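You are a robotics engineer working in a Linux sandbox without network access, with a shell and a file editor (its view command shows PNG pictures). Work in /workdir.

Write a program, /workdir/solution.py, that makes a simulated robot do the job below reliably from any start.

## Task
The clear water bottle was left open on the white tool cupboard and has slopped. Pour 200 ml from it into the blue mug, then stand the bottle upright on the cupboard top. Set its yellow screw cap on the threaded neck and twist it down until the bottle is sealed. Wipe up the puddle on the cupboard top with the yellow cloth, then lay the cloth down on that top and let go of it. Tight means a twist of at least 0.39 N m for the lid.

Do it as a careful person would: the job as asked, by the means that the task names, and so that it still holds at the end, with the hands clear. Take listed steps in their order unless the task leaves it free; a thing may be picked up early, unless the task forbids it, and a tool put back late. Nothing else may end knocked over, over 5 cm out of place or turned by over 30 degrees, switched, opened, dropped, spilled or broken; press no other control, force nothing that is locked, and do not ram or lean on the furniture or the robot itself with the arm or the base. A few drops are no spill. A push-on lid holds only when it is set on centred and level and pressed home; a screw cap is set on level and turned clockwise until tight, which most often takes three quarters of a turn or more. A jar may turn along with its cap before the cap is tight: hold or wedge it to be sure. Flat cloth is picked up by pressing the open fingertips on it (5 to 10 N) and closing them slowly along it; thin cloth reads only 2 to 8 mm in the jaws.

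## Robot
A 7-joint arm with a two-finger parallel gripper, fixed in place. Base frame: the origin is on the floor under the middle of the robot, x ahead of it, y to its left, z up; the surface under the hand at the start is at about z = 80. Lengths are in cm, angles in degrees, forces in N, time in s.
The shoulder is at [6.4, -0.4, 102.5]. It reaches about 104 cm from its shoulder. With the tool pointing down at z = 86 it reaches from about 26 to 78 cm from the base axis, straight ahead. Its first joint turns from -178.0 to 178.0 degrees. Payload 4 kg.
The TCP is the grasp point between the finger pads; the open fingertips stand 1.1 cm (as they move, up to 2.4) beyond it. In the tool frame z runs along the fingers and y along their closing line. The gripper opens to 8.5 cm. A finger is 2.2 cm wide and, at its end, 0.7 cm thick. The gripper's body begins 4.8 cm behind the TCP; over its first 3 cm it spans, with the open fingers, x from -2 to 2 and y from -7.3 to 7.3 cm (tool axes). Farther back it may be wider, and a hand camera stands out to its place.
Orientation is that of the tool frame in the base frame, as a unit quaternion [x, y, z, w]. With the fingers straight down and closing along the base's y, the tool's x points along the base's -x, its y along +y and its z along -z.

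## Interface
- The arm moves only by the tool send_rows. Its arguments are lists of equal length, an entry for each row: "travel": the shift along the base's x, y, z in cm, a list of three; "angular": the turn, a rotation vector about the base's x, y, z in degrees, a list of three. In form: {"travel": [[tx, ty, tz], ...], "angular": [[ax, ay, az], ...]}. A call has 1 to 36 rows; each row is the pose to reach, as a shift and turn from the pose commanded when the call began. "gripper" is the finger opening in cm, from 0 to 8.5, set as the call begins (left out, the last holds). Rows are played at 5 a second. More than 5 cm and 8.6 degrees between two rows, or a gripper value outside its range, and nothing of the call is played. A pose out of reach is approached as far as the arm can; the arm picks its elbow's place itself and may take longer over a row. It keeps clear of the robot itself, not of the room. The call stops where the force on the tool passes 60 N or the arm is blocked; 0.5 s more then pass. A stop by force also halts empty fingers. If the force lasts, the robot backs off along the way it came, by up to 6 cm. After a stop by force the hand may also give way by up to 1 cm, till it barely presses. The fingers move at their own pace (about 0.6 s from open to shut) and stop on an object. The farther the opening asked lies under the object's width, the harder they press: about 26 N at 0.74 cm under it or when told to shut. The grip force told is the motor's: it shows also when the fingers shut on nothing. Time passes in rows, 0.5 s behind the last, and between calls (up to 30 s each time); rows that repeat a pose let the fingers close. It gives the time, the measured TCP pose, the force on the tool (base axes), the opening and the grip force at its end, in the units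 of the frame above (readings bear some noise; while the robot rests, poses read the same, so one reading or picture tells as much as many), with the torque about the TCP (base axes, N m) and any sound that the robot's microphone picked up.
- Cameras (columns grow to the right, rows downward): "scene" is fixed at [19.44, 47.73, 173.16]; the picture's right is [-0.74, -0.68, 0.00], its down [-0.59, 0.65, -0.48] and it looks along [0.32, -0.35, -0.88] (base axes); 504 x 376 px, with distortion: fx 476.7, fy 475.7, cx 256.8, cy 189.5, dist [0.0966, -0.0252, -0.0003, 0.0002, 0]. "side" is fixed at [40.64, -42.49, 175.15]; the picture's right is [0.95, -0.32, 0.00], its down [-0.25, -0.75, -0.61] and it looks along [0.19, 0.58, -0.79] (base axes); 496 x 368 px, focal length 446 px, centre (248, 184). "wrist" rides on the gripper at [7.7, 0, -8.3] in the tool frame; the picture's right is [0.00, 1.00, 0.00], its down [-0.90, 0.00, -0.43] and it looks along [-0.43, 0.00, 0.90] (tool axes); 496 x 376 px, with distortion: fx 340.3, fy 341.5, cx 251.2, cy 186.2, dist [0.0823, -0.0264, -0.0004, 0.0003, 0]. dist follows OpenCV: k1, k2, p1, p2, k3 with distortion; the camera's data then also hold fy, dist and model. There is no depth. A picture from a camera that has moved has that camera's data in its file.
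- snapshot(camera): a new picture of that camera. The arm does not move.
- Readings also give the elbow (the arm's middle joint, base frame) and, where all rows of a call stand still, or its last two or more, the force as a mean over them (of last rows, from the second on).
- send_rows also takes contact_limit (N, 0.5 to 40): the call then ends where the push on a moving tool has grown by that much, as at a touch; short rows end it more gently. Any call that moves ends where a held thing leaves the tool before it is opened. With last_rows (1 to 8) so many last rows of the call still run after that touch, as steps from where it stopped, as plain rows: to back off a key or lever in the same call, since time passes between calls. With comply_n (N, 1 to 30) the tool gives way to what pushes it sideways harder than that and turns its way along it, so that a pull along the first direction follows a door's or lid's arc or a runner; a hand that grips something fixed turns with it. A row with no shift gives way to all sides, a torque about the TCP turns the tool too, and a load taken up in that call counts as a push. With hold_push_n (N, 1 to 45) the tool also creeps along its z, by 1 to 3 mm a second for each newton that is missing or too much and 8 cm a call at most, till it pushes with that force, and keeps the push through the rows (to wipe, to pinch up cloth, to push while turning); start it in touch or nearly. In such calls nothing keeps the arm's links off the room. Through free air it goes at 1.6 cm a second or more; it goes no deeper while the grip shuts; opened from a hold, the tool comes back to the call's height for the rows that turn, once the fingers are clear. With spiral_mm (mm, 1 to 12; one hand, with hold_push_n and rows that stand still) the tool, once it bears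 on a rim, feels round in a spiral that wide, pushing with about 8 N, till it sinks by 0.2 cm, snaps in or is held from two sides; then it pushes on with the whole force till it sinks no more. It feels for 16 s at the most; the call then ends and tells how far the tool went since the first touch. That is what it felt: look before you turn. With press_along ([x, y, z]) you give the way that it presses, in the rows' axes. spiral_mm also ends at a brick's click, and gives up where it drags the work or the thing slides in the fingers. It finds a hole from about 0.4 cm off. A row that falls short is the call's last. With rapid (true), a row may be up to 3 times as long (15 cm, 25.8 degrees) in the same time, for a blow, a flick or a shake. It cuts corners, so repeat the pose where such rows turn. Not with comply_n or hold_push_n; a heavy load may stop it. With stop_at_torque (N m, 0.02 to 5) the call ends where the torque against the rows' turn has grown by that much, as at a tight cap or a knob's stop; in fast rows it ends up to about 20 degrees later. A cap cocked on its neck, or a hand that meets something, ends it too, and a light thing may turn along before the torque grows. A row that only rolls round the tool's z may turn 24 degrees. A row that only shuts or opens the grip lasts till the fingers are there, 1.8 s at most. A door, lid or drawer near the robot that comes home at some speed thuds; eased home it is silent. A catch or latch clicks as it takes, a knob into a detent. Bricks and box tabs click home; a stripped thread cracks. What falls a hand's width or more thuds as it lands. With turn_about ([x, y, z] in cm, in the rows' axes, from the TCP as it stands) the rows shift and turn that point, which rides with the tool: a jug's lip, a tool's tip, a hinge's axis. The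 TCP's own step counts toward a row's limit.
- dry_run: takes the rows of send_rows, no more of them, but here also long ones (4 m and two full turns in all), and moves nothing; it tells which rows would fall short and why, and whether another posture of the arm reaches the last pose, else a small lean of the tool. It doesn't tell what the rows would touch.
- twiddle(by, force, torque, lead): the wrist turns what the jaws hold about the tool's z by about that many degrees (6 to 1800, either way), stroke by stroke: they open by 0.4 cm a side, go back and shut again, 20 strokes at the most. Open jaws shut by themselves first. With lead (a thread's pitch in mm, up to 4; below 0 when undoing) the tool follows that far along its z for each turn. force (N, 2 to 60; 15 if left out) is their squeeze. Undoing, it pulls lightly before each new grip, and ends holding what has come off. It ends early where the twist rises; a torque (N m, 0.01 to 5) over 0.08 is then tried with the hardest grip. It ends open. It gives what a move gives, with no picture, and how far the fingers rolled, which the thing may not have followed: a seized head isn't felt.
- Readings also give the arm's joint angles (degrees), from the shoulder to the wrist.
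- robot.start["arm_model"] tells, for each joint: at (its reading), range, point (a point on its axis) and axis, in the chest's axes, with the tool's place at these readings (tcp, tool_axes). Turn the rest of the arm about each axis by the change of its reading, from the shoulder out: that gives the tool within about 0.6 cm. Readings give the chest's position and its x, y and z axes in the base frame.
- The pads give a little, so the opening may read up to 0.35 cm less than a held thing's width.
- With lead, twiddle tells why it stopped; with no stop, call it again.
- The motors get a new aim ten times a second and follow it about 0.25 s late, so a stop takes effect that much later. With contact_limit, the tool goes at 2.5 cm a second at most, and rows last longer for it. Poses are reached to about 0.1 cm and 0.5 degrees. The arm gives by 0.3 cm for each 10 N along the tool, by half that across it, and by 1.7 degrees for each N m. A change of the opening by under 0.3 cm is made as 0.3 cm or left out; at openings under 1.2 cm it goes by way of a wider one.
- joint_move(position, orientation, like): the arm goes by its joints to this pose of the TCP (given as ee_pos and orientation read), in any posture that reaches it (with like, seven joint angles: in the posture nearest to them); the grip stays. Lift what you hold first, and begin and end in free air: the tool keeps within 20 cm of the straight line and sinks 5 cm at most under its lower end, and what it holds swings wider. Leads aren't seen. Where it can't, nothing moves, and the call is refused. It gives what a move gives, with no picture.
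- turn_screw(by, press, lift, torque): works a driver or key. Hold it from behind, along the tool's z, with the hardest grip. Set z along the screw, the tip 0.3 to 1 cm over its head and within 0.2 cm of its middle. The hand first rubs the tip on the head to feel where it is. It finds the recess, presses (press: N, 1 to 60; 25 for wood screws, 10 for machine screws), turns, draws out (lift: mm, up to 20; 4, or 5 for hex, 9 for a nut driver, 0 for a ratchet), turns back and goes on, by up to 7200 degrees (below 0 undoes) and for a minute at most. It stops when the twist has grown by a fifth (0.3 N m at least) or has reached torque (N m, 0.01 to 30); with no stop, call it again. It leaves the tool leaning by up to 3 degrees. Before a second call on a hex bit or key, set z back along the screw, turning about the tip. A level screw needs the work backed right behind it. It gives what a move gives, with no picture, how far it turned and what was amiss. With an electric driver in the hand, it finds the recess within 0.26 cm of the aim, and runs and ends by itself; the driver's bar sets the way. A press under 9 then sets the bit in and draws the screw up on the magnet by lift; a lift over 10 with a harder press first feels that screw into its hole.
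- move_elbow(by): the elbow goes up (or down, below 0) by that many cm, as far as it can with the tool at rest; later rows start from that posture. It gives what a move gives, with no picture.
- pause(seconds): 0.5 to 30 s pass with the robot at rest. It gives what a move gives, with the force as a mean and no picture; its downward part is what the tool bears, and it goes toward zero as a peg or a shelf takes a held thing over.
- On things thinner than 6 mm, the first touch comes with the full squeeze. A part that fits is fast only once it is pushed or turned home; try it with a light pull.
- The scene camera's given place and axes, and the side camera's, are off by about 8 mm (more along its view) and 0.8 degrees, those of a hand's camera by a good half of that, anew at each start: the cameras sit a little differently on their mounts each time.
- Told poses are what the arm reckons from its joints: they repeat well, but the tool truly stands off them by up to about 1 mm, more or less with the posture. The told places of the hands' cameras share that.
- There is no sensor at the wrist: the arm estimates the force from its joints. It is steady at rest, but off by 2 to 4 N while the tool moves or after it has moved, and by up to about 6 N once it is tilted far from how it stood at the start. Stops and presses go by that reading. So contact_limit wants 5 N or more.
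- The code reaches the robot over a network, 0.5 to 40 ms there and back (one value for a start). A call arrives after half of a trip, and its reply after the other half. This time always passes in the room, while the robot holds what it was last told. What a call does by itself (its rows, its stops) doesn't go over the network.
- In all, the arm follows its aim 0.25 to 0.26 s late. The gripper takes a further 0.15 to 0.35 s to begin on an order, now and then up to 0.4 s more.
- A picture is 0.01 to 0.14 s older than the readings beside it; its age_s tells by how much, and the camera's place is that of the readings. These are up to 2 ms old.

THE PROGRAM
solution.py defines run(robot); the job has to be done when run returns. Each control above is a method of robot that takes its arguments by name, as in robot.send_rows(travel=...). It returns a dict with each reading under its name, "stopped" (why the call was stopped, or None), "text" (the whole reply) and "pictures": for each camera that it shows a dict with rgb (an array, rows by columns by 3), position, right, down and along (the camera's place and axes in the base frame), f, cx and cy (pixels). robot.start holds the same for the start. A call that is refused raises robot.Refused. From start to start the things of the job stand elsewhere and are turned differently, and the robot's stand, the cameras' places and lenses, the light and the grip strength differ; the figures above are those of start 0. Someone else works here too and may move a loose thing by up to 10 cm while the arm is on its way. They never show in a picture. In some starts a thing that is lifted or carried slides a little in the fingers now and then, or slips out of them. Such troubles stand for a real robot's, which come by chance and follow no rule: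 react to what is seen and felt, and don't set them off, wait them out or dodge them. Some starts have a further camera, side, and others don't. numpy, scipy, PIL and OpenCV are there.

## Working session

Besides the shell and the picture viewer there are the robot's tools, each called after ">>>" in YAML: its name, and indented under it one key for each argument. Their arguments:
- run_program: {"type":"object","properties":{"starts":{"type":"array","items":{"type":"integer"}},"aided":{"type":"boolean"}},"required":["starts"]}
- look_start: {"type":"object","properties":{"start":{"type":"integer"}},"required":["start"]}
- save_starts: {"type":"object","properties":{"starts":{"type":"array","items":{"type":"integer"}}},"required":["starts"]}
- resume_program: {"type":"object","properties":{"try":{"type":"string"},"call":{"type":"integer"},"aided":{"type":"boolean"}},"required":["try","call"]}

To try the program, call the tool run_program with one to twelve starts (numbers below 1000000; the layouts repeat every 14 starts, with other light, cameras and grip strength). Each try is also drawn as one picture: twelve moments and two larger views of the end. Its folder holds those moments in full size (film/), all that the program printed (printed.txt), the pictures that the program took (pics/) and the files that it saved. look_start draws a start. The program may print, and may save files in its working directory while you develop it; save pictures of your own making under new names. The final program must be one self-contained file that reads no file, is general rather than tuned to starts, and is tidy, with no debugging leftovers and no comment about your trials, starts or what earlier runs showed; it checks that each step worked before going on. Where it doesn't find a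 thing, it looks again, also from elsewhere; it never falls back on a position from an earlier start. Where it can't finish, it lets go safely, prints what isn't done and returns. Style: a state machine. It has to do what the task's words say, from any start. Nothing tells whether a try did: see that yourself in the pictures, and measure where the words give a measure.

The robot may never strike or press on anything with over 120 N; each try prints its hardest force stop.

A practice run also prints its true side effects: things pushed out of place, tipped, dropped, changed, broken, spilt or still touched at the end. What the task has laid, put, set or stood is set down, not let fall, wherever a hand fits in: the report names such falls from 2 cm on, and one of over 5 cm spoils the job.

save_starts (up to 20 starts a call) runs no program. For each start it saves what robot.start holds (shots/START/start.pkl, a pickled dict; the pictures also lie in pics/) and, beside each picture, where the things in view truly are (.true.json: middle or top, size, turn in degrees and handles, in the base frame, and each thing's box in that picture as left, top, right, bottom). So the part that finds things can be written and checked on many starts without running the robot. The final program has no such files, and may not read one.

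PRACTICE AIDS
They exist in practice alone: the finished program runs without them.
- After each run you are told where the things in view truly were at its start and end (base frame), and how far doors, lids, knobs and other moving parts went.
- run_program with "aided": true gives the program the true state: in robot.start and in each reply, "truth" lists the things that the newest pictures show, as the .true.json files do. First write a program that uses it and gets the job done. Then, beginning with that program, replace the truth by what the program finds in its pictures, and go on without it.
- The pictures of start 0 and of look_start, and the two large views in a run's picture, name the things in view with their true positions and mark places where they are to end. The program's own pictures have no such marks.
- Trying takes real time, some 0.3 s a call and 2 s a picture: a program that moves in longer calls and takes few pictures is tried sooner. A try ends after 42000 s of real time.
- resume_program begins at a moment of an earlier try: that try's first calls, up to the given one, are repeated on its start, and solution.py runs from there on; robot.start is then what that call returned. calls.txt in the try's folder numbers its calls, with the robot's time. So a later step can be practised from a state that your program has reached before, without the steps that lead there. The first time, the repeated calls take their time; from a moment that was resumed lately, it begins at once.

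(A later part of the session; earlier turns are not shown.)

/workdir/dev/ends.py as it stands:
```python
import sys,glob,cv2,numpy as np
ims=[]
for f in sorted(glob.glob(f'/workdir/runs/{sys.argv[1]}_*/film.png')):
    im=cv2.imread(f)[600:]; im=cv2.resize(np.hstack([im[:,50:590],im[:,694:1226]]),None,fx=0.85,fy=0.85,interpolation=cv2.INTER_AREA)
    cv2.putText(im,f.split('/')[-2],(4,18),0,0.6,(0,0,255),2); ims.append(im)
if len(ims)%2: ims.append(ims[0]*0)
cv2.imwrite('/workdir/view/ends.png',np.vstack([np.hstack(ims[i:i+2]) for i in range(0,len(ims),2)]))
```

View /workdir/view/ends.png

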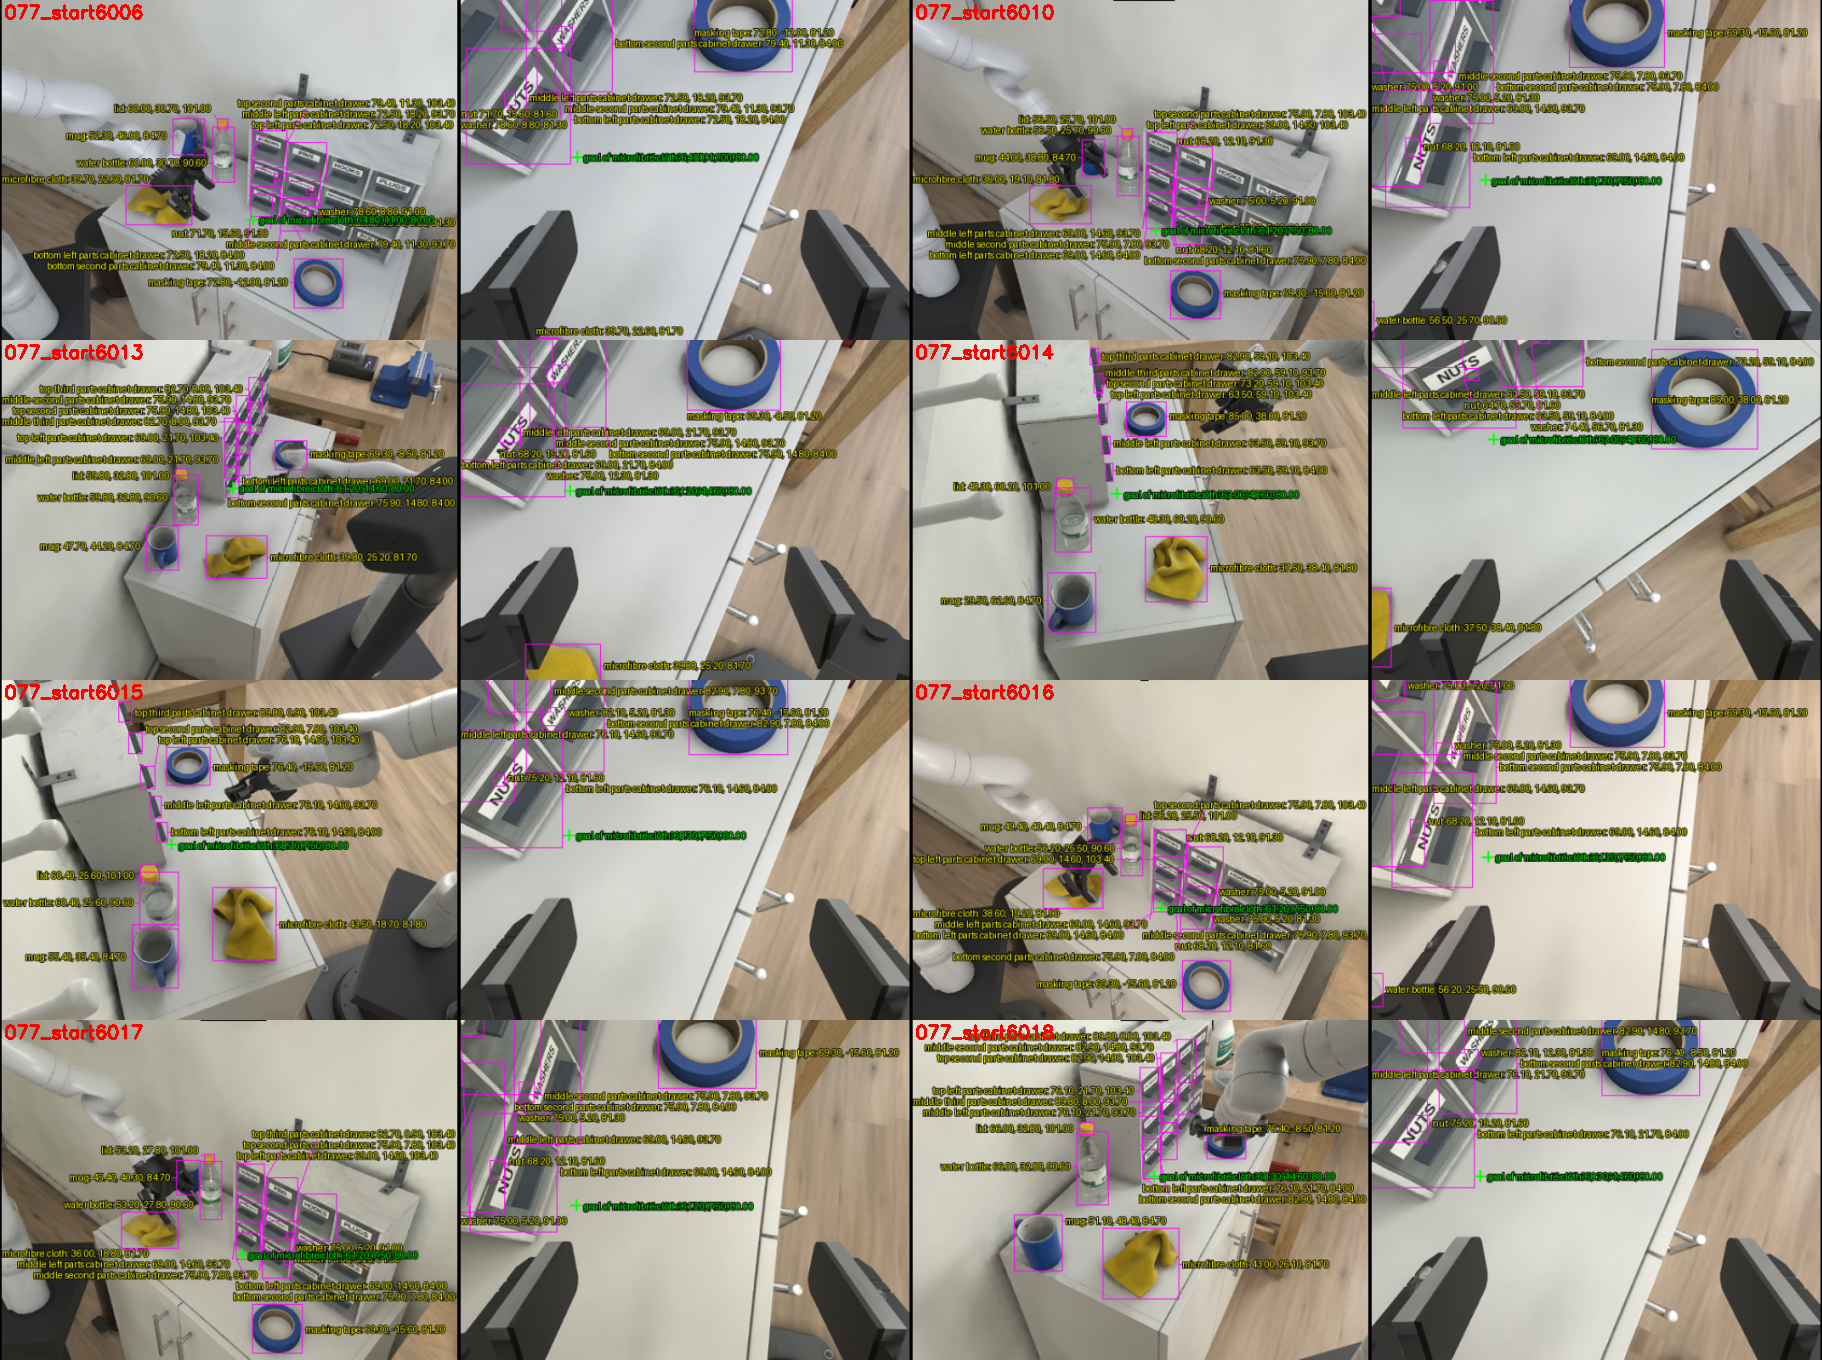

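>>> run_program:
  starts: [6007,6008,6009,6011,6012,6019]
  aided: false

```text
start 6007: the program ran to its end; ended at 449 s after 243 calls; force stops 0; side effects: none; picture: runs/078_start6007/film.png
truly, at the start (base frame, cm): water bottle middle [65.7, 32.0, 90.6], turned -65.0 degrees; mug middle [52.6, 42.4, 84.7], turned 0.0 degrees; tool cupboard top top [64.8, 11.0, 80.0], turned -45.0 degrees; microfibre cloth middle [42.5, 23.0, 80.3], its own corners [[58.9, 22.7, 80.5], [43.4, 38.9, 80.3], [27.0, 23.4, 80.4], [42.4, 7.2, 80.3]], 100% lying open; top left parts cabinet drawer middle [72.5, 18.2, 103.4], slid to 0.0 (shut 0.0, open 12.5); lid middle [58.7, 10.6, 80.6], turned 135.0 degrees; top second parts cabinet drawer middle [79.4, 11.3, 103.4], slid to 0.0 (shut 0.0, open 12.5); masking tape middle [72.8, -12.0, 81.2], turned 135.0 degrees; middle left parts cabinet drawer middle [72.5, 18.2, 93.7], slid to 0.0 (shut 0.0, open 12.5); middle second parts cabinet drawer middle [79.4, 11.3, 93.7], slid to 0.0 (shut 0.0, open 12.5); top third parts cabinet drawer middle [86.2, 4.4, 103.4], slid to 0.0 (shut 0.0, open 12.5)
truly, at the end (base frame, cm): water bottle middle [63.1, 29.3, 90.6], turned 119.0 degrees; mug middle [52.6, 42.4, 84.7], turned 0.0 degrees; tool cupboard top top [64.8, 11.0, 80.0], turned -45.0 degrees; microfibre cloth middle [40.4, 21.0, 81.8], its own corners [[44.7, 21.6, 80.3], [34.4, 23.5, 80.3], [30.1, 23.7, 80.3], [39.6, 17.8, 80.3]], 32% lying open; top left parts cabinet drawer middle [72.5, 18.2, 103.4], slid to 0.0 (shut 0.0, open 12.5); nut middle [71.7, 15.6, 91.3], turned -110.0 degrees; middle left parts cabinet drawer middle [72.5, 18.2, 93.7], slid to 0.0 (shut 0.0, open 12.5);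 lid middle [63.1, 29.3, 101.0], turned 19.0 degrees; top second parts cabinet drawer middle [79.4, 11.3, 103.4], slid to 0.0 (shut 0.0, open 12.5); middle second parts cabinet drawer middle [79.4, 11.3, 93.7], slid to 0.0 (shut 0.0, open 12.5); nut middle [71.7, 15.6, 81.6], turned -110.0 degrees; bottom left parts cabinet drawer middle [72.5, 18.2, 84.0], slid to 0.0 (shut 0.0, open 12.5); masking tape middle [72.8, -12.0, 81.2], turned 135.0 degrees; bottom second parts cabinet drawer middle [79.4, 11.3, 84.0], slid to 0.0 (shut 0.0, open 12.5); washer middle [78.6, 8.8, 81.3], turned -110.0 degrees; top third parts cabinet drawer middle [86.2, 4.4, 103.4], slid to 0.0 (shut 0.0, open 12.5)
truly, parts that move: top left parts cabinet drawer slides from 0 (shut) to 125 (open) mm: 0 at the start, 0 to 0 on the way, 0 at the end; top second parts cabinet drawer slides from 0 (shut) to 125 (open) mm: 0 at the start, 0 to 0 on the way, 0 at the end; middle left parts cabinet drawer slides from 0 (shut) to 125 (open) mm: 0 at the start, 0 to 0 on the way, 0 at the end; middle second parts cabinet drawer slides from 0 (shut) to 125 (open) mm: 0 at the start, 0 to 0 on the way, 0 at the end; top third parts cabinet drawer slides from 0 (shut) to 125 (open) mm: 0 at the start, 0 to 0 on the way, 0 at the end; bottom left parts cabinet drawer slides from 0 (shut) to 125 (open) mm: 0 at the start, 0 to 0 on the way, 0 at the end; bottom second parts cabinet drawer slides from 0 (shut) to 125 (open) mm: 0 at the start, 0 to 0 on the way, 0 at the end; middle third parts cabinet drawer slides from 0 (shut) to 125 (open) mm: 0 at the start, 0 to 0 on the way, 0 at the end
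The mug holds 198 ml.
The cap took a twist of 0.61 N m.
The job is done.

start 6008: the program ran to its end; ended at 476 s after 284 calls; force stops 0; side effects: none; picture: runs/078_start6008/film.png
truly, at the start (base frame, cm): water bottle middle [88.0, 18.0, 90.6], turned 70.0 degrees; mug middle [73.5, 34.3, 84.7], turned -71.0 degrees; tool cupboard top top [86.0, 4.0, 80.0], turned -45.0 degrees; microfibre cloth middle [63.7, 15.9, 80.3], its own corners [[80.1, 15.7, 80.5], [64.6, 31.9, 80.3], [48.2, 16.3, 80.4], [63.6, 0.1, 80.3]], 100% lying open
truly, at the end (base frame, cm): water bottle middle [83.8, 22.5, 90.6], turned -94.0 degrees; mug middle [73.5, 34.3, 84.7], turned -71.0 degrees; tool cupboard top top [86.0, 4.0, 80.0], turned -45.0 degrees; microfibre cloth middle [62.2, 15.7, 81.4], its own corners [[67.7, 14.7, 80.3], [62.7, 19.5, 80.3], [53.0, 21.2, 80.3], [57.7, 9.7, 80.3]], 40% lying open; masking tape middle [94.0, -19.1, 81.2], turned 135.0 degrees; top left parts cabinet drawer middle [93.7, 11.1, 103.4], slid to 0.0 (shut 0.0, open 12.5); middle left parts cabinet drawer middle [93.7, 11.1, 93.7], slid to 0.0 (shut 0.0, open 12.5); top second parts cabinet drawer middle [100.6, 4.2, 103.4], slid to 0.0 (shut 0.0, open 12.5); middle second parts cabinet drawer middle [100.6, 4.2, 93.7], slid to 0.0 (shut 0.0, open 12.5); lid middle [83.8, 22.5, 101.0], turned 95.0 degrees; nut middle [92.9, 8.6, 81.6], turned -110.0 degrees; bottom left parts cabinet drawer middle [93.7, 11.1, 84.0], slid to 0.0 (shut 0.0, open 12.5); top third parts cabinet drawer middle [107.5, -2.6, 103.4], slid to 0.0 (shut 0.0, open 12.5); washer middle [99.8, 1.7, 81.3], turned -110.0 degrees; bottom second parts cabinet drawer middle [100.6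, 4.2, 84.0], slid to 0.0 (shut 0.0, open 12.5); middle third parts cabinet drawer middle [107.5, -2.6, 93.7], slid to 0.0 (shut 0.0, open 12.5)
truly, parts that move: top left parts cabinet drawer slides from 0 (shut) to 125 (open) mm: 0 at the start, 0 to 0 on the way, 0 at the end; middle left parts cabinet drawer slides from 0 (shut) to 125 (open) mm: 0 at the start, 0 to 0 on the way, 0 at the end; top second parts cabinet drawer slides from 0 (shut) to 125 (open) mm: 0 at the start, 0 to 0 on the way, 0 at the end; middle second parts cabinet drawer slides from 0 (shut) to 125 (open) mm: 0 at the start, 0 to 0 on the way, 0 at the end; bottom left parts cabinet drawer slides from 0 (shut) to 125 (open) mm: 0 at the start, 0 to 0 on the way, 0 at the end; top third parts cabinet drawer slides from 0 (shut) to 125 (open) mm: 0 at the start, 0 to 0 on the way, 0 at the end; bottom second parts cabinet drawer slides from 0 (shut) to 125 (open) mm: 0 at the start, 0 to 0 on the way, 0 at the end; middle third parts cabinet drawer slides from 0 (shut) to 125 (open) mm: 0 at the start, 0 to 0 on the way, 0 at the end
The mug holds 204 ml.
The cap took a twist of 0.49 N m.
The job is done.

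start 6009: the program ran to its end; ended at 434 s after 243 calls; force stops 0; side effects: none; picture: runs/078_start6009/film.png
truly, at the start (base frame, cm): water bottle middle [60.6, 31.2, 90.6], turned -95.0 degrees; mug middle [47.4, 46.4, 84.7], turned -9.0 degrees; tool cupboard top top [61.2, 14.6, 80.0], turned -45.0 degrees; microfibre cloth middle [39.0, 26.5, 80.3], its own corners [[55.3, 26.3, 80.5], [39.9, 42.5, 80.3], [23.4, 26.9, 80.4], [38.9, 10.7, 80.3]], 100% lying open; middle left parts cabinet drawer middle [69.0, 21.7, 93.7], slid to 0.0 (shut 0.0, open 12.5); lid middle [55.2, 14.1, 80.6], turned 135.0 degrees; top second parts cabinet drawer middle [75.9, 14.8, 103.4], slid to 0.0 (shut 0.0, open 12.5); bottom left parts cabinet drawer middle [69.0, 21.7, 84.0], slid to 0.0 (shut 0.0, open 12.5); middle second parts cabinet drawer middle [75.9, 14.8, 93.7], slid to 0.0 (shut 0.0, open 12.5)
truly, at the end (base frame, cm): water bottle middle [59.4, 31.5, 90.6], turned 72.0 degrees; mug middle [47.4, 46.4, 84.7], turned -9.0 degrees; tool cupboard top top [61.2, 14.6, 80.0], turned -45.0 degrees; microfibre cloth middle [37.3, 25.7, 81.7], its own corners [[43.3, 24.6, 80.4], [35.0, 30.1, 80.3], [28.9, 30.6, 80.3], [37.8, 17.4, 80.3]], 35% lying open; top left parts cabinet drawer middle [69.0, 21.7, 103.4], slid to 0.0 (shut 0.0, open 12.5); lid middle [59.4, 31.5, 101.0], turned 6.0 degrees; middle left parts cabinet drawer middle [69.0, 21.7, 93.7], slid to 0.0 (shut 0.0, open 12.5); top second parts cabinet drawer middle [75.9, 14.8, 103.4], slid to 0.0 (shut 0.0, open 12.5); middle second parts cabinet drawer middle [75.9, 14.8, 93.7], slid to 0.0 (shut 0.0, open 12.5); nut middle [68.2, 19.2, 81.6], turned -110.0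 degrees; bottom left parts cabinet drawer middle [69.0, 21.7, 84.0], slid to 0.0 (shut 0.0, open 12.5); masking tape middle [69.3, -8.5, 81.2], turned 135.0 degrees; bottom second parts cabinet drawer middle [75.9, 14.8, 84.0], slid to 0.0 (shut 0.0, open 12.5); washer middle [75.0, 12.3, 81.3], turned -110.0 degrees; top third parts cabinet drawer middle [82.7, 8.0, 103.4], slid to 0.0 (shut 0.0, open 12.5); middle third parts cabinet drawer middle [82.7, 8.0, 93.7], slid to 0.0 (shut 0.0, open 12.5)
truly, parts that move: middle left parts cabinet drawer slides from 0 (shut) to 125 (open) mm: 0 at the start, 0 to 0 on the way, 0 at the end; top second parts cabinet drawer slides from 0 (shut) to 125 (open) mm: 0 at the start, 0 to 0 on the way, 0 at the end; bottom left parts cabinet drawer slides from 0 (shut) to 125 (open) mm: 0 at the start, 0 to 0 on the way, 0 at the end; middle second parts cabinet drawer slides from 0 (shut) to 125 (open) mm: 0 at the start, 0 to 0 on the way, 0 at the end; top third parts cabinet drawer slides from 0 (shut) to 125 (open) mm: 0 at the start, 0 to 0 on the way, 0 at the end; top left parts cabinet drawer slides from 0 (shut) to 125 (open) mm: 0 at the start, 0 to 0 on the way, 0 at the end; middle third parts cabinet drawer slides from 0 (shut) to 125 (open) mm: 0 at the start, 0 to 0 on the way, 0 at the end; bottom second parts cabinet drawer slides from 0 (shut) to 125 (open) mm: 0 at the start, 0 to 0 on the way, 0 at the end
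The mug holds 196 ml.
The cap took a twist of 0.46 N m.
The job is done.

start 6011: the program ran to its end; ended at 436 s after 240 calls; force stops 0; side effects: none; picture: runs/078_start6011/film.png
truly, at the start (base frame, cm): water bottle middle [59.0, 33.6, 90.6], turned 63.0 degrees; mug middle [51.3, 46.3, 84.7], turned -18.0 degrees; tool cupboard top top [64.8, 11.0, 80.0], turned -45.0 degrees; microfibre cloth middle [42.5, 23.0, 80.3], its own corners [[58.9, 22.7, 80.5], [43.4, 38.9, 80.3], [27.0, 23.4, 80.4], [42.4, 7.2, 80.3]], 100% lying open
truly, at the end (base frame, cm): water bottle middle [56.4, 31.2, 90.6], turned -115.0 degrees; mug middle [51.3, 46.3, 84.7], turned -18.0 degrees; tool cupboard top top [64.8, 11.0, 80.0], turned -45.0 degrees; microfibre cloth middle [41.7, 23.1, 82.2], its own corners [[46.9, 23.5, 80.3], [41.7, 31.6, 80.4], [37.9, 28.8, 80.4], [38.6, 17.5, 80.3]], 25% lying open; top left parts cabinet drawer middle [72.5, 18.2, 103.4], slid to 0.0 (shut 0.0, open 12.5); middle left parts cabinet drawer middle [72.5, 18.2, 93.7], slid to 0.0 (shut 0.0, open 12.5); lid middle [56.4, 31.2, 101.0], turned 16.0 degrees; top second parts cabinet drawer middle [79.4, 11.3, 103.4], slid to 0.0 (shut 0.0, open 12.5); middle second parts cabinet drawer middle [79.4, 11.3, 93.7], slid to 0.0 (shut 0.0, open 12.5); nut middle [71.7, 15.6, 81.6], turned -110.0 degrees; bottom left parts cabinet drawer middle [72.5, 18.2, 84.0], slid to 0.0 (shut 0.0, open 12.5); masking tape middle [72.8, -12.0, 81.2], turned 135.0 degrees; bottom second parts cabinet drawer middle [79.4, 11.3, 84.0], slid to 0.0 (shut 0.0, open 12.5); washer middle [78.6, 8.8, 81.3], turned -110.0 degrees; top third parts cabinet drawer middle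 [86.2, 4.4, 103.4], slid to 0.0 (shut 0.0, open 12.5); middle third parts cabinet drawer middle [86.2, 4.4, 93.7], slid to 0.0 (shut 0.0, open 12.5)
truly, parts that move: top left parts cabinet drawer slides from 0 (shut) to 125 (open) mm: 0 at the start, 0 to 0 on the way, 0 at the end; middle left parts cabinet drawer slides from 0 (shut) to 125 (open) mm: 0 at the start, 0 to 0 on the way, 0 at the end; top second parts cabinet drawer slides from 0 (shut) to 125 (open) mm: 0 at the start, 0 to 0 on the way, 0 at the end; middle second parts cabinet drawer slides from 0 (shut) to 125 (open) mm: 0 at the start, 0 to 0 on the way, 0 at the end; top third parts cabinet drawer slides from 0 (shut) to 125 (open) mm: 0 at the start, 0 to 0 on the way, 0 at the end; bottom left parts cabinet drawer slides from 0 (shut) to 125 (open) mm: 0 at the start, 0 to 0 on the way, 0 at the end; middle third parts cabinet drawer slides from 0 (shut) to 125 (open) mm: 0 at the start, 0 to 0 on the way, 0 at the end; bottom second parts cabinet drawer slides from 0 (shut) to 125 (open) mm: 0 at the start, 0 to 0 on the way, 0 at the end
The mug holds 196 ml.
The cap took a twist of 0.61 N m.
The job is done.

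start 6012: the program ran to its end; ended at 476 s after 266 calls; force stops 0; side effects: none; picture: runs/078_start6012/film.png
truly, at the start (base frame, cm): water bottle middle [61.9, 21.5, 90.6], turned 62.0 degrees; mug middle [53.3, 30.9, 84.7], turned -69.0 degrees; tool cupboard top top [64.8, 4.0, 80.0], turned -45.0 degrees; microfibre cloth middle [42.5, 15.9, 80.3], its own corners [[58.9, 15.7, 80.5], [43.4, 31.9, 80.3], [27.0, 16.3, 80.4], [42.4, 0.1, 80.3]], 100% lying open; top left parts cabinet drawer middle [72.5, 11.1, 103.4], slid to 0.0 (shut 0.0, open 12.5); lid middle [58.7, 3.5, 80.6], turned 135.0 degrees
truly, at the end (base frame, cm): water bottle middle [63.6, 21.0, 90.6], turned -105.0 degrees; mug middle [53.3, 30.9, 84.7], turned -69.0 degrees; tool cupboard top top [64.8, 4.0, 80.0], turned -45.0 degrees; microfibre cloth middle [40.5, 16.3, 81.8], its own corners [[45.2, 15.9, 80.3], [39.1, 19.9, 80.5], [31.3, 20.8, 80.3], [39.3, 9.3, 80.7]], 30% lying open; nut middle [71.7, 8.6, 91.3], turned -110.0 degrees; masking tape middle [72.8, -19.1, 81.2], turned 135.0 degrees; top left parts cabinet drawer middle [72.5, 11.1, 103.4], slid to 0.0 (shut 0.0, open 12.5); middle left parts cabinet drawer middle [72.5, 11.1, 93.7], slid to 0.0 (shut 0.0, open 12.5); washer middle [78.6, 1.7, 91.0], turned -110.0 degrees; top second parts cabinet drawer middle [79.4, 4.2, 103.4], slid to 0.0 (shut 0.0, open 12.5); lid middle [63.6, 21.0, 101.0], turned 132.0 degrees; middle second parts cabinet drawer middle [79.4, 4.2, 93.7], slid to 0.0 (shut 0.0, open 12.5); nut middle [71.7, 8.6, 81.6], turned -110.0 degrees; bottom left parts cabinet drawer middle [72.5, 11.1, 84.0], slid to 0.0 (shut 0.0, open 12.5); washer middle [78.6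, 1.7, 81.3], turned -110.0 degrees; top third parts cabinet drawer middle [86.2, -2.6, 103.4], slid to 0.0 (shut 0.0, open 12.5)
truly, parts that move: top left parts cabinet drawer slides from 0 (shut) to 125 (open) mm: 0 at the start, 0 to 0 on the way, 0 at the end; middle left parts cabinet drawer slides from 0 (shut) to 125 (open) mm: 0 at the start, 0 to 0 on the way, 0 at the end; top second parts cabinet drawer slides from 0 (shut) to 125 (open) mm: 0 at the start, 0 to 0 on the way, 0 at the end; middle second parts cabinet drawer slides from 0 (shut) to 125 (open) mm: 0 at the start, 0 to 0 on the way, 0 at the end; bottom left parts cabinet drawer slides from 0 (shut) to 125 (open) mm: 0 at the start, 0 to 0 on the way, 0 at the end; top third parts cabinet drawer slides from 0 (shut) to 125 (open) mm: 0 at the start, 0 to 0 on the way, 0 at the end; bottom second parts cabinet drawer slides from 0 (shut) to 125 (open) mm: 0 at the start, 0 to 0 on the way, 0 at the end; middle third parts cabinet drawer slides from 0 (shut) to 125 (open) mm: 0 at the start, 0 to 0 on the way, 0 at the end
The mug holds 200 ml.
The cap took a twist of 0.54 N m.
The job is done.

start 6019: the program ran to its end; ended at 815 s after 376 calls; force stops 0; side effects: none; picture: runs/078_start6019/film.png
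truly, at the start (base frame, cm): water bottle middle [63.3, 32.6, 90.6], turned -7.0 degrees; mug middle [50.0, 43.0, 84.7], turned 149.0 degrees; tool cupboard top top [64.8, 11.0, 80.0], turned -45.0 degrees; microfibre cloth middle [42.5, 23.0, 80.3], its own corners [[58.9, 22.7, 80.5], [43.4, 38.9, 80.3], [27.0, 23.4, 80.4], [42.4, 7.2, 80.3]], 100% lying open
truly, at the end (base frame, cm): water bottle middle [58.6, 30.3, 90.6], turned 0.0 degrees; mug middle [50.0, 43.0, 84.7], turned 149.0 degrees; tool cupboard top top [64.8, 11.0, 80.0], turned -45.0 degrees; microfibre cloth middle [42.5, 23.0, 80.3], its own corners [[58.9, 22.8, 80.5], [43.4, 38.9, 80.3], [27.0, 23.4, 80.4], [42.4, 7.2, 80.3]], 100% lying open; lid middle [55.3, 8.7, 80.6], turned -64.0 degrees; top left parts cabinet drawer middle [72.5, 18.2, 103.4], slid to 0.0 (shut 0.0, open 12.5); middle left parts cabinet drawer middle [72.5, 18.2, 93.7], slid to 0.0 (shut 0.0, open 12.5); top second parts cabinet drawer middle [79.4, 11.3, 103.4], slid to 0.0 (shut 0.0, open 12.5); masking tape middle [72.8, -12.0, 81.2], turned 135.0 degrees; washer middle [78.6, 8.8, 91.0], turned -110.0 degrees; middle second parts cabinet drawer middle [79.4, 11.3, 93.7], slid to 0.0 (shut 0.0, open 12.5)
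truly, parts that move: top left parts cabinet drawer slides from 0 (shut) to 125 (open) mm: 0 at the start, 0 to 0 on the way, 0 at the end; middle left parts cabinet drawer slides from 0 (shut) to 125 (open) mm: 0 at the start, 0 to 0 on the way, 0 at the end; top second parts cabinet drawer slides from 0 (shut) to 125 (open) mm: 0 at the start, 0 to 0 on the way, 0 at the end; middle second parts cabinet drawer slides from 0 (shut) to 125 (open) mm: 0 at the start, 0 to 0 on the way, 0 at the end; bottom left parts cabinet drawer slides from 0 (shut) to 125 (open) mm: 0 at the start, 0 to 0 on the way, 0 at the end; top third parts cabinet drawer slides from 0 (shut) to 125 (open) mm: 0 at the start, 0 to 0 on the way, 0 at the end; bottom second parts cabinet drawer slides from 0 (shut) to 125 (open) mm: 0 at the start, 0 to 0 on the way, 0 at the end; middle third parts cabinet drawer slides from 0 (shut) to 125 (open) mm: 0 at the start, 0 to 0 on the way, 0 at the end
The mug holds 201 ml.
Stopped: the step 'take_cap' keeps failing.
Not done: seal the bottle, wipe up the puddle, lay the cloth down.
```

```bash
cd /workdir; python3 dev/ends.py 078; ls runs/078_start6019 runs/078_start6019/pics | grep -v json | tr '\n' ' '; echo; sed -n '95,230p' runs/078_start6019/calls.txt | awk '{printf "%s:%s:%s ", $1,$2,substr($4,1,4)}'
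```

```text
runs/078_start6019: calls.txt film film.png pics printed.txt solution.py  runs/078_start6019/pics: 000_scene.png 000_side.png 000_wrist.png 003_wrist.png 005_wrist.png 008_wrist.png 012_wrist.png 013_scene.png 014_side.png 022_wrist.png 028_wrist.png 030_wrist.png 032_wrist.png 035_wrist.png 036_scene.png 037_side.png 050_wrist.png 053_wrist.png 060_wrist.png 064_wrist.png 069_wrist.png 070_scene.png 071_side.png 078_wrist.png 084_wrist.png 086_wrist.png 088_wrist.png 091_wrist.png 093_wrist.png 094_scene.png 095_side.png 103_wrist.png 105_wrist.png 110_wrist.png 114_wrist.png 119_wrist.png 124_wrist.png 128_wrist.png 131_wrist.png 137_wrist.png 142_wrist.png 157_wrist.png 161_wrist.png 164_wrist.png 167_wrist.png 181_wrist.png 185_wrist.png 188_wrist.png 191_wrist.png 207_wrist.png 211_wrist.png 225_wrist.png 229_wrist.png 232_wrist.png 235_wrist.png 249_wrist.png 252_wrist.png 255_wrist.png 258_wrist.png 272_wrist.png 275_wrist.png 278_wrist.png 281_wrist.png 295_wrist.png 299_wrist.png 302_wrist.png 304_wrist.png 307_wrist.png 316_wrist.png 320_wrist.png 334_wrist.png 337_wrist.png 341_wrist.png 344_wrist.png 357_wrist.png 360_wrist.png 363_wrist.png 366_wrist.png 379_wrist.png 382_wrist.png 385_wrist.png 388_wrist.png 401_wrist.png 404_wrist.png 408_wrist.png 412_wrist.png 424_wrist.png 
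95:143.6:join 96:146.1:join 97:148.4:join 98:148.4:snap 99:157.5:join 100:161.6:join 101:163.2:send 102:163.2:snap 103:165.0:send 104:167.3:send 105:167.3:snap 106:168.8:send 107:171.1:send 108:171.1:snap 109:173.0:send 110:173.9:send 111:176.9:join 112:178.3:send 113:178.3:snap 114:185.5:join 115:188.4:join 116:190.0:send 117:190.0:snap 118:191.8:send 119:193.6:send 120:199.3:send 121:200.2:send 122:202.0:send 123:206.7:send 124:208.9:send 125:213.8:send 126:215.6:send 127:216.5:send 128:220.8:join 129:222.1:send 130:222.1:snap 131:224.9:join 132:226.4:send 133:226.4:snap 134:228.3:send 135:230.7:send 136:230.8:snap 137:233.5:send 138:235.5:send 139:235.5:snap 140:236.4:send 141:238.3:send 142:245.8:send 143:253.2:send 144:260.5:send 145:262.7:send 146:265.2:send 147:266.9:send 148:268.0:send 149:270.9:join 150:272.2:send 151:272.2:snap 152:275.1:join 153:276.4:send 154:276.4:snap 155:278.3:send 156:280.5:send 157:280.6:snap 158:283.5:send 159:285.5:send 160:285.6:snap 161:286.5:send 162:288.6:send 163:296.1:send 164:303.5:send 165:307.0:send 166:311.1:send 167:312.3:send 168:314.1:send 169:316.6:send 170:318.1:send 171:319.1:send 172:321.9:join 173:323.4:send 174:323.4:snap 175:337.4:join 176:338.8:send 177:338.8:snap 178:340.7:send 179:342.4:send 180:348.5:send 181:350.2:send 182:355.0:send 183:356.7:send 184:362.0:send 185:363.8:send 186:365.5:send 187:366.4:send 188:372.6:join 189:374.0:send 190:374.0:snap 191:377.4:join 192:378.9:send 193:379.0:snap 194:380.8:send 195:382.6:send 196:382.6:snap 197:385.4:send 198:387.5:send 199:387.6:snap 200:388.4:send 201:390.6:send 202:398.1:send 203:405.5:send 204:413.0:send 205:414.5:send 206:417.0:send 207:418.8:send 208:419.7:send 209:422.5:join 210:423.9:send 211:423.9:snap 212:426.8:join 213:428.3:send 214:428.3:snap 215:430.2:send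 216:432.1:send 217:432.1:snap 218:434.9:send 219:437.1:send 220:437.1:snap 221:438.0:send 222:440.1:send 223:447.7:send 224:455.0:send 225:462.3:send 226:464.5:send 227:467.0:send 228:468.8:send 229:469.7:send 230:472.5:join 
```

View /workdir/runs/078_start6019/film.png

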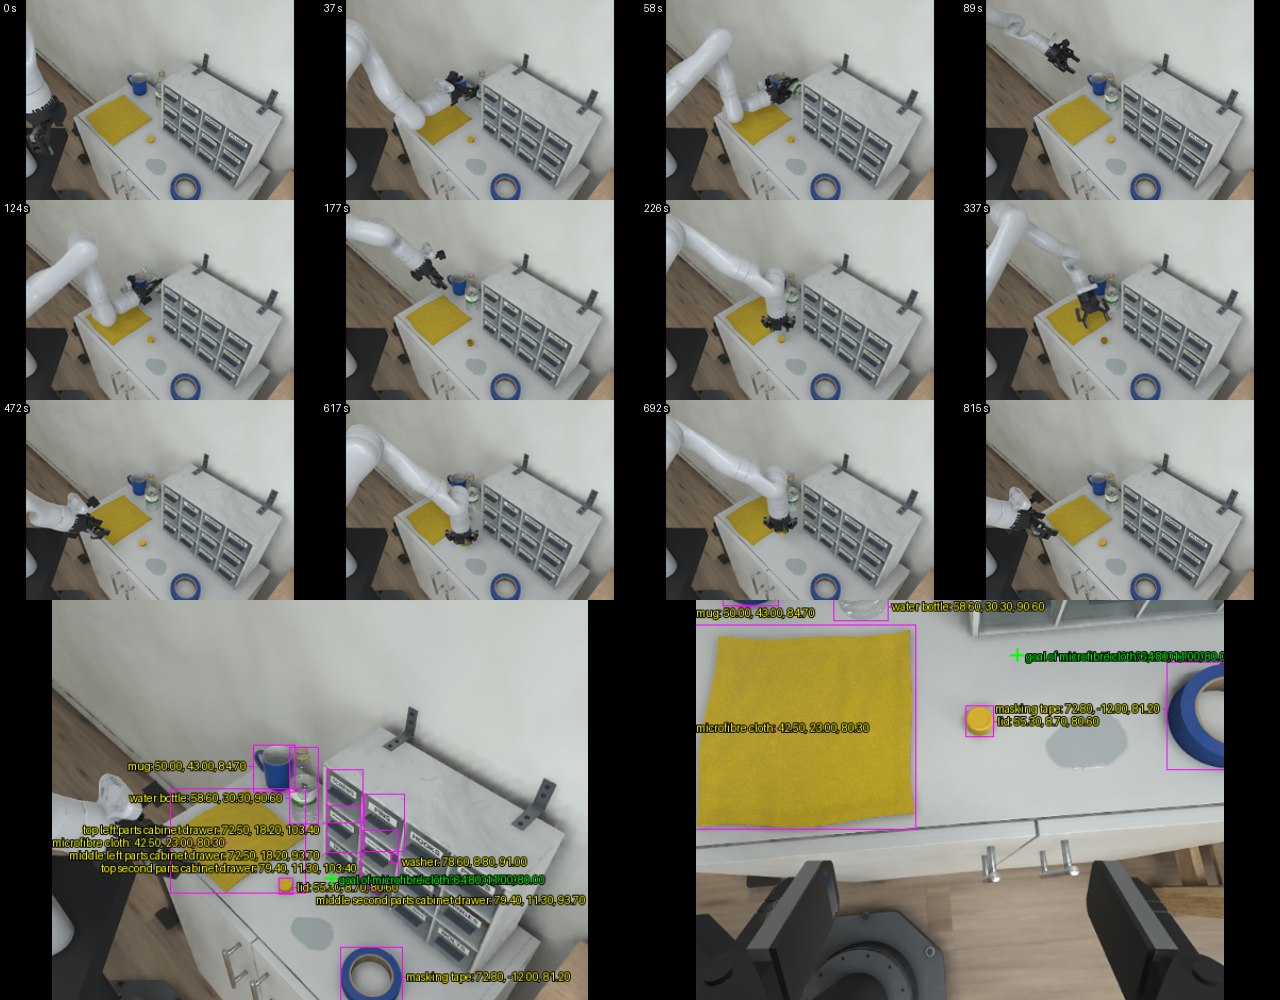

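```bash
cd /workdir && sed -n 150,260p src/p4_job.py
```

```text
        spots = [room.point(u, v) for u, v in product(np.arange(-34, 20, 1.0), np.arange(-15, 16, 1.0))]
        spots = [spot for spot in spots if room.gap_to("cloth", spot) > 5.4 and room.free_radius(spot) > 3.3]
        chosen = None
        for cost, spot in sorted(((drawback(spot), spot) for spot in spots), key=itemgetter(0))[::2]:
            if chosen and cost > chosen.cost - 0.25:
                break
            for heading in room.ahead + np.arange(-75, 61, 15):
                down = self.bottle_pose(spot, heading)
                leave = self.rate(dense([down, down.backed(6), down.backed(9).moved(11 * UP)]), 8.5,
                                  bends=(self.arm.bend,))
                way = leave and self._carry(down.moved(CARRY_HEIGHT * UP))
                turn = np.linalg.norm(turn_between(self.arm.pose.R, down.R))
                chosen = best([chosen, way and leave._replace(cost=cost + way.cost + leave.cost + turn / 400,
                                                              detail=way.detail)])
        return chosen

    # The cap

    def _hides(self, tool, point):
        """A penalty if the hand camera would see a yellow thing at that point against the cloth."""
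        ray = point - tool.to_base(HAND_CAMERA)
        return np.clip(1 - self.room.gap_to("cloth", point + ray * (TOP - point[2]) / ray[2]) / 4, 0, 1)

    def _stroke(self, lean):
        """The best stroke for running the cap down with the tool leaning so far."""
        under = at_height(self.room.places["bottle"], CAP_SEAT + 0.2)

        def plan(turn, span):
            stroke = Stroke(self.room.ahead + turn + span / 2, lean, span)
            grip = cap_grip(under, stroke.heading, lean, 0.25)
            hover = sighting(under, grip.R, PAST_CAP)
            path = [hover, grip.moved(3 * UP), grip, *arc(grip, -UP, span, under, 15)]
            return self.rate(path, CAP_OPENING, ("bottle", "cap"), bends=(1,), detail=stroke,
                             penalty=(110 - span) / 150 + lean / 20 + self._hides(hover, under))

        return best(plan(*option) for option in product(range(-180, 180, 10), (110, 80, 55)))

    def thread(self):
        return best(self._stroke(lean) for lean in LEANS)

    def neck_views(self, axes):
        """Poses to see the neck from with the cap in hand: the one planned for, then others beside it."""
        first = sighting(self.room.places["bottle"], axes, PAST_CAP)
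        others = [first.moved(axes @ shift) for shift in ((0, 4, -1), (-3, 0, -1), (0, -4, -1))]
        return [first, *(pose for pose in others if self.rate([first, pose], CAP_OPENING, ("bottle",), bends=(1,)))]

    def _cloth_under_cap(self):
        """How much higher the fingers have to stay on the cap, to keep off the cloth."""
        return CLOTH_HEIGHT * self.room.on_cloth(self.room.places["cap"], 3.5)

    def pick_cap(self):
        """Picks the cap up so that the hand can also set it on and run it down."""
        plans = []
        for lean in LEANS:
            stroke = self._stroke(lean)
            for turn in range(-180, 180, 20) if stroke else ():
                grip = cap_grip(self.room.places["cap"], stroke.detail.heading + turn, lean,
                                0.2 + 1.1 * np.sin(np.radians(lean)) + self._cloth_under_cap())
                high = grip.raised_to(stroke.path[0].height)
                path = dense([grip.moved(6.5 * UP), grip, high, stroke.path[0]])
                plans.append(self.rate(path, CAP_OPENING, ("cap",), bends=(1,), penalty=stroke.cost + abs(turn) / 900,
                                       detail=(grip, high, stroke.detail)))
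            if best(plans) and best(plans).cost < (lean + 10) / 20:
                break
        return best(plans)

    def brush(self):
        """A short stroke towards the freer side, with the fingertips higher than a lying cap."""
        def plan(side):
            start = self.arm.pose.moved(2 * UP)
            end = start.moved(3 * side * start.R[:, 1])
            return self.rate([start, end], self.arm.width, ("cap",), bends=(self.arm.bend,),
                             penalty=-self.room.free_radius(end.p, ("cap",)) / 10)

        return best(map(plan, (1, -1)))

    def turn_over(self):
        """Takes the cap from aslant, and turns it over where the top is free."""
        room, headings = self.room, range(0, 360, 15)
        middle = at_height(room.places["cap"], CAP_HEIGHT / 2 + self._cloth_under_cap())
        rate = partial(self.rate, opening=CAP_OPENING, skip=("cap",))

        def taking(heading):
            grip = corner_grip(middle, heading, QUARTER_TURN[0], PAD_CORNERS[0])
            return rate(dense([grip.moved(-6.5 * grip.R[:, 2]), grip]), detail=grip)

        def turning(spot, heading):
            first, back, second = turning_over(spot, heading)
            return rate([first[0], *first[1:-1:3], first[-1], second[0], second[-1]], detail=(first, back, second),
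                        penalty=apart(spot, middle) / 40 + max(0, 7 - room.free_radius(spot, ("cap",))) / 4)

        def both(take, turn):
            grip, (first, back, second) = take.detail, turn.detail
            first = [*through([grip, grip.moved(2 * UP), first[1]]), *first[2:]]
            return rate([*take.path, *first, *back, *second], detail=(grip, first, back, second),
                        penalty=take.cost + turn.cost + len(first) / 25)

        spots = [room.point(u, v) for u, v in product(range(-32, 15, 3), range(-14, 15, 3))]
        spots = [spot for spot in spots if room.free_radius(spot, ("cap",)) > 4]
        turns = sorted(filter(None, (turning(*option) for option in product(spots, headings))), key=itemgetter(0))
        return best(both(take, turn) for take, turn in product(filter(None, map(taking, headings)), turns[:20]))

    def wedge(self):
        """Plans the grip on the cap and the way into the corner, with the twist at its end."""
        room, foot = self.room, self.room.places["bottle"]
        under = at_height(foot, CAP_SEAT)
        nook = room.point(CABINET_LEFT - 2.8, WALL - 2.2, FOOT_RADIUS * np.sin(np.radians(WEDGE_TILT)))
        plans = []
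        for skew, slide in product((0, -8, 8, -16, 16), (4, 7, 10, 13, 16)):
            inwards = room.ahead - 45 + skew
```

```bash
cd /workdir && python3 - <<'EOF'
import cv2,numpy as np
ns=[110,114,119,124,128,131,137,142,157,161,164,167,181,185,188,191,207,229,232,235,255,258,304,307,316]
ims=[]
for n in ns:
    im=cv2.resize(cv2.imread(f'runs/078_start6019/pics/{n:03d}_wrist.png'),(372,282),interpolation=cv2.INTER_AREA); cv2.putText(im,str(n),(4,16),0,0.55,(0,0,255),2); ims.append(im)
cv2.imwrite('view/a.png',np.vstack([np.hstack(ims[i:i+5]) for i in range(0,25,5)]))
EOF
cat runs/078_start6019/pics/167_wrist.json
```

```text
{"position": [58.33, 32.66, 117.56], "right": [1.0, -0.0009, 0.0013], "down": [-0.0013, -0.9644, 0.2645], "along": [0.001, -0.2645, -0.9644], "f": 340.3, "cx": 251.2, "cy": 186.2, "fy": 341.5, "dist": [0.0823, -0.0264, -0.0004, 0.0003, 0], "model": "radial", "age_s": 0.043}
```

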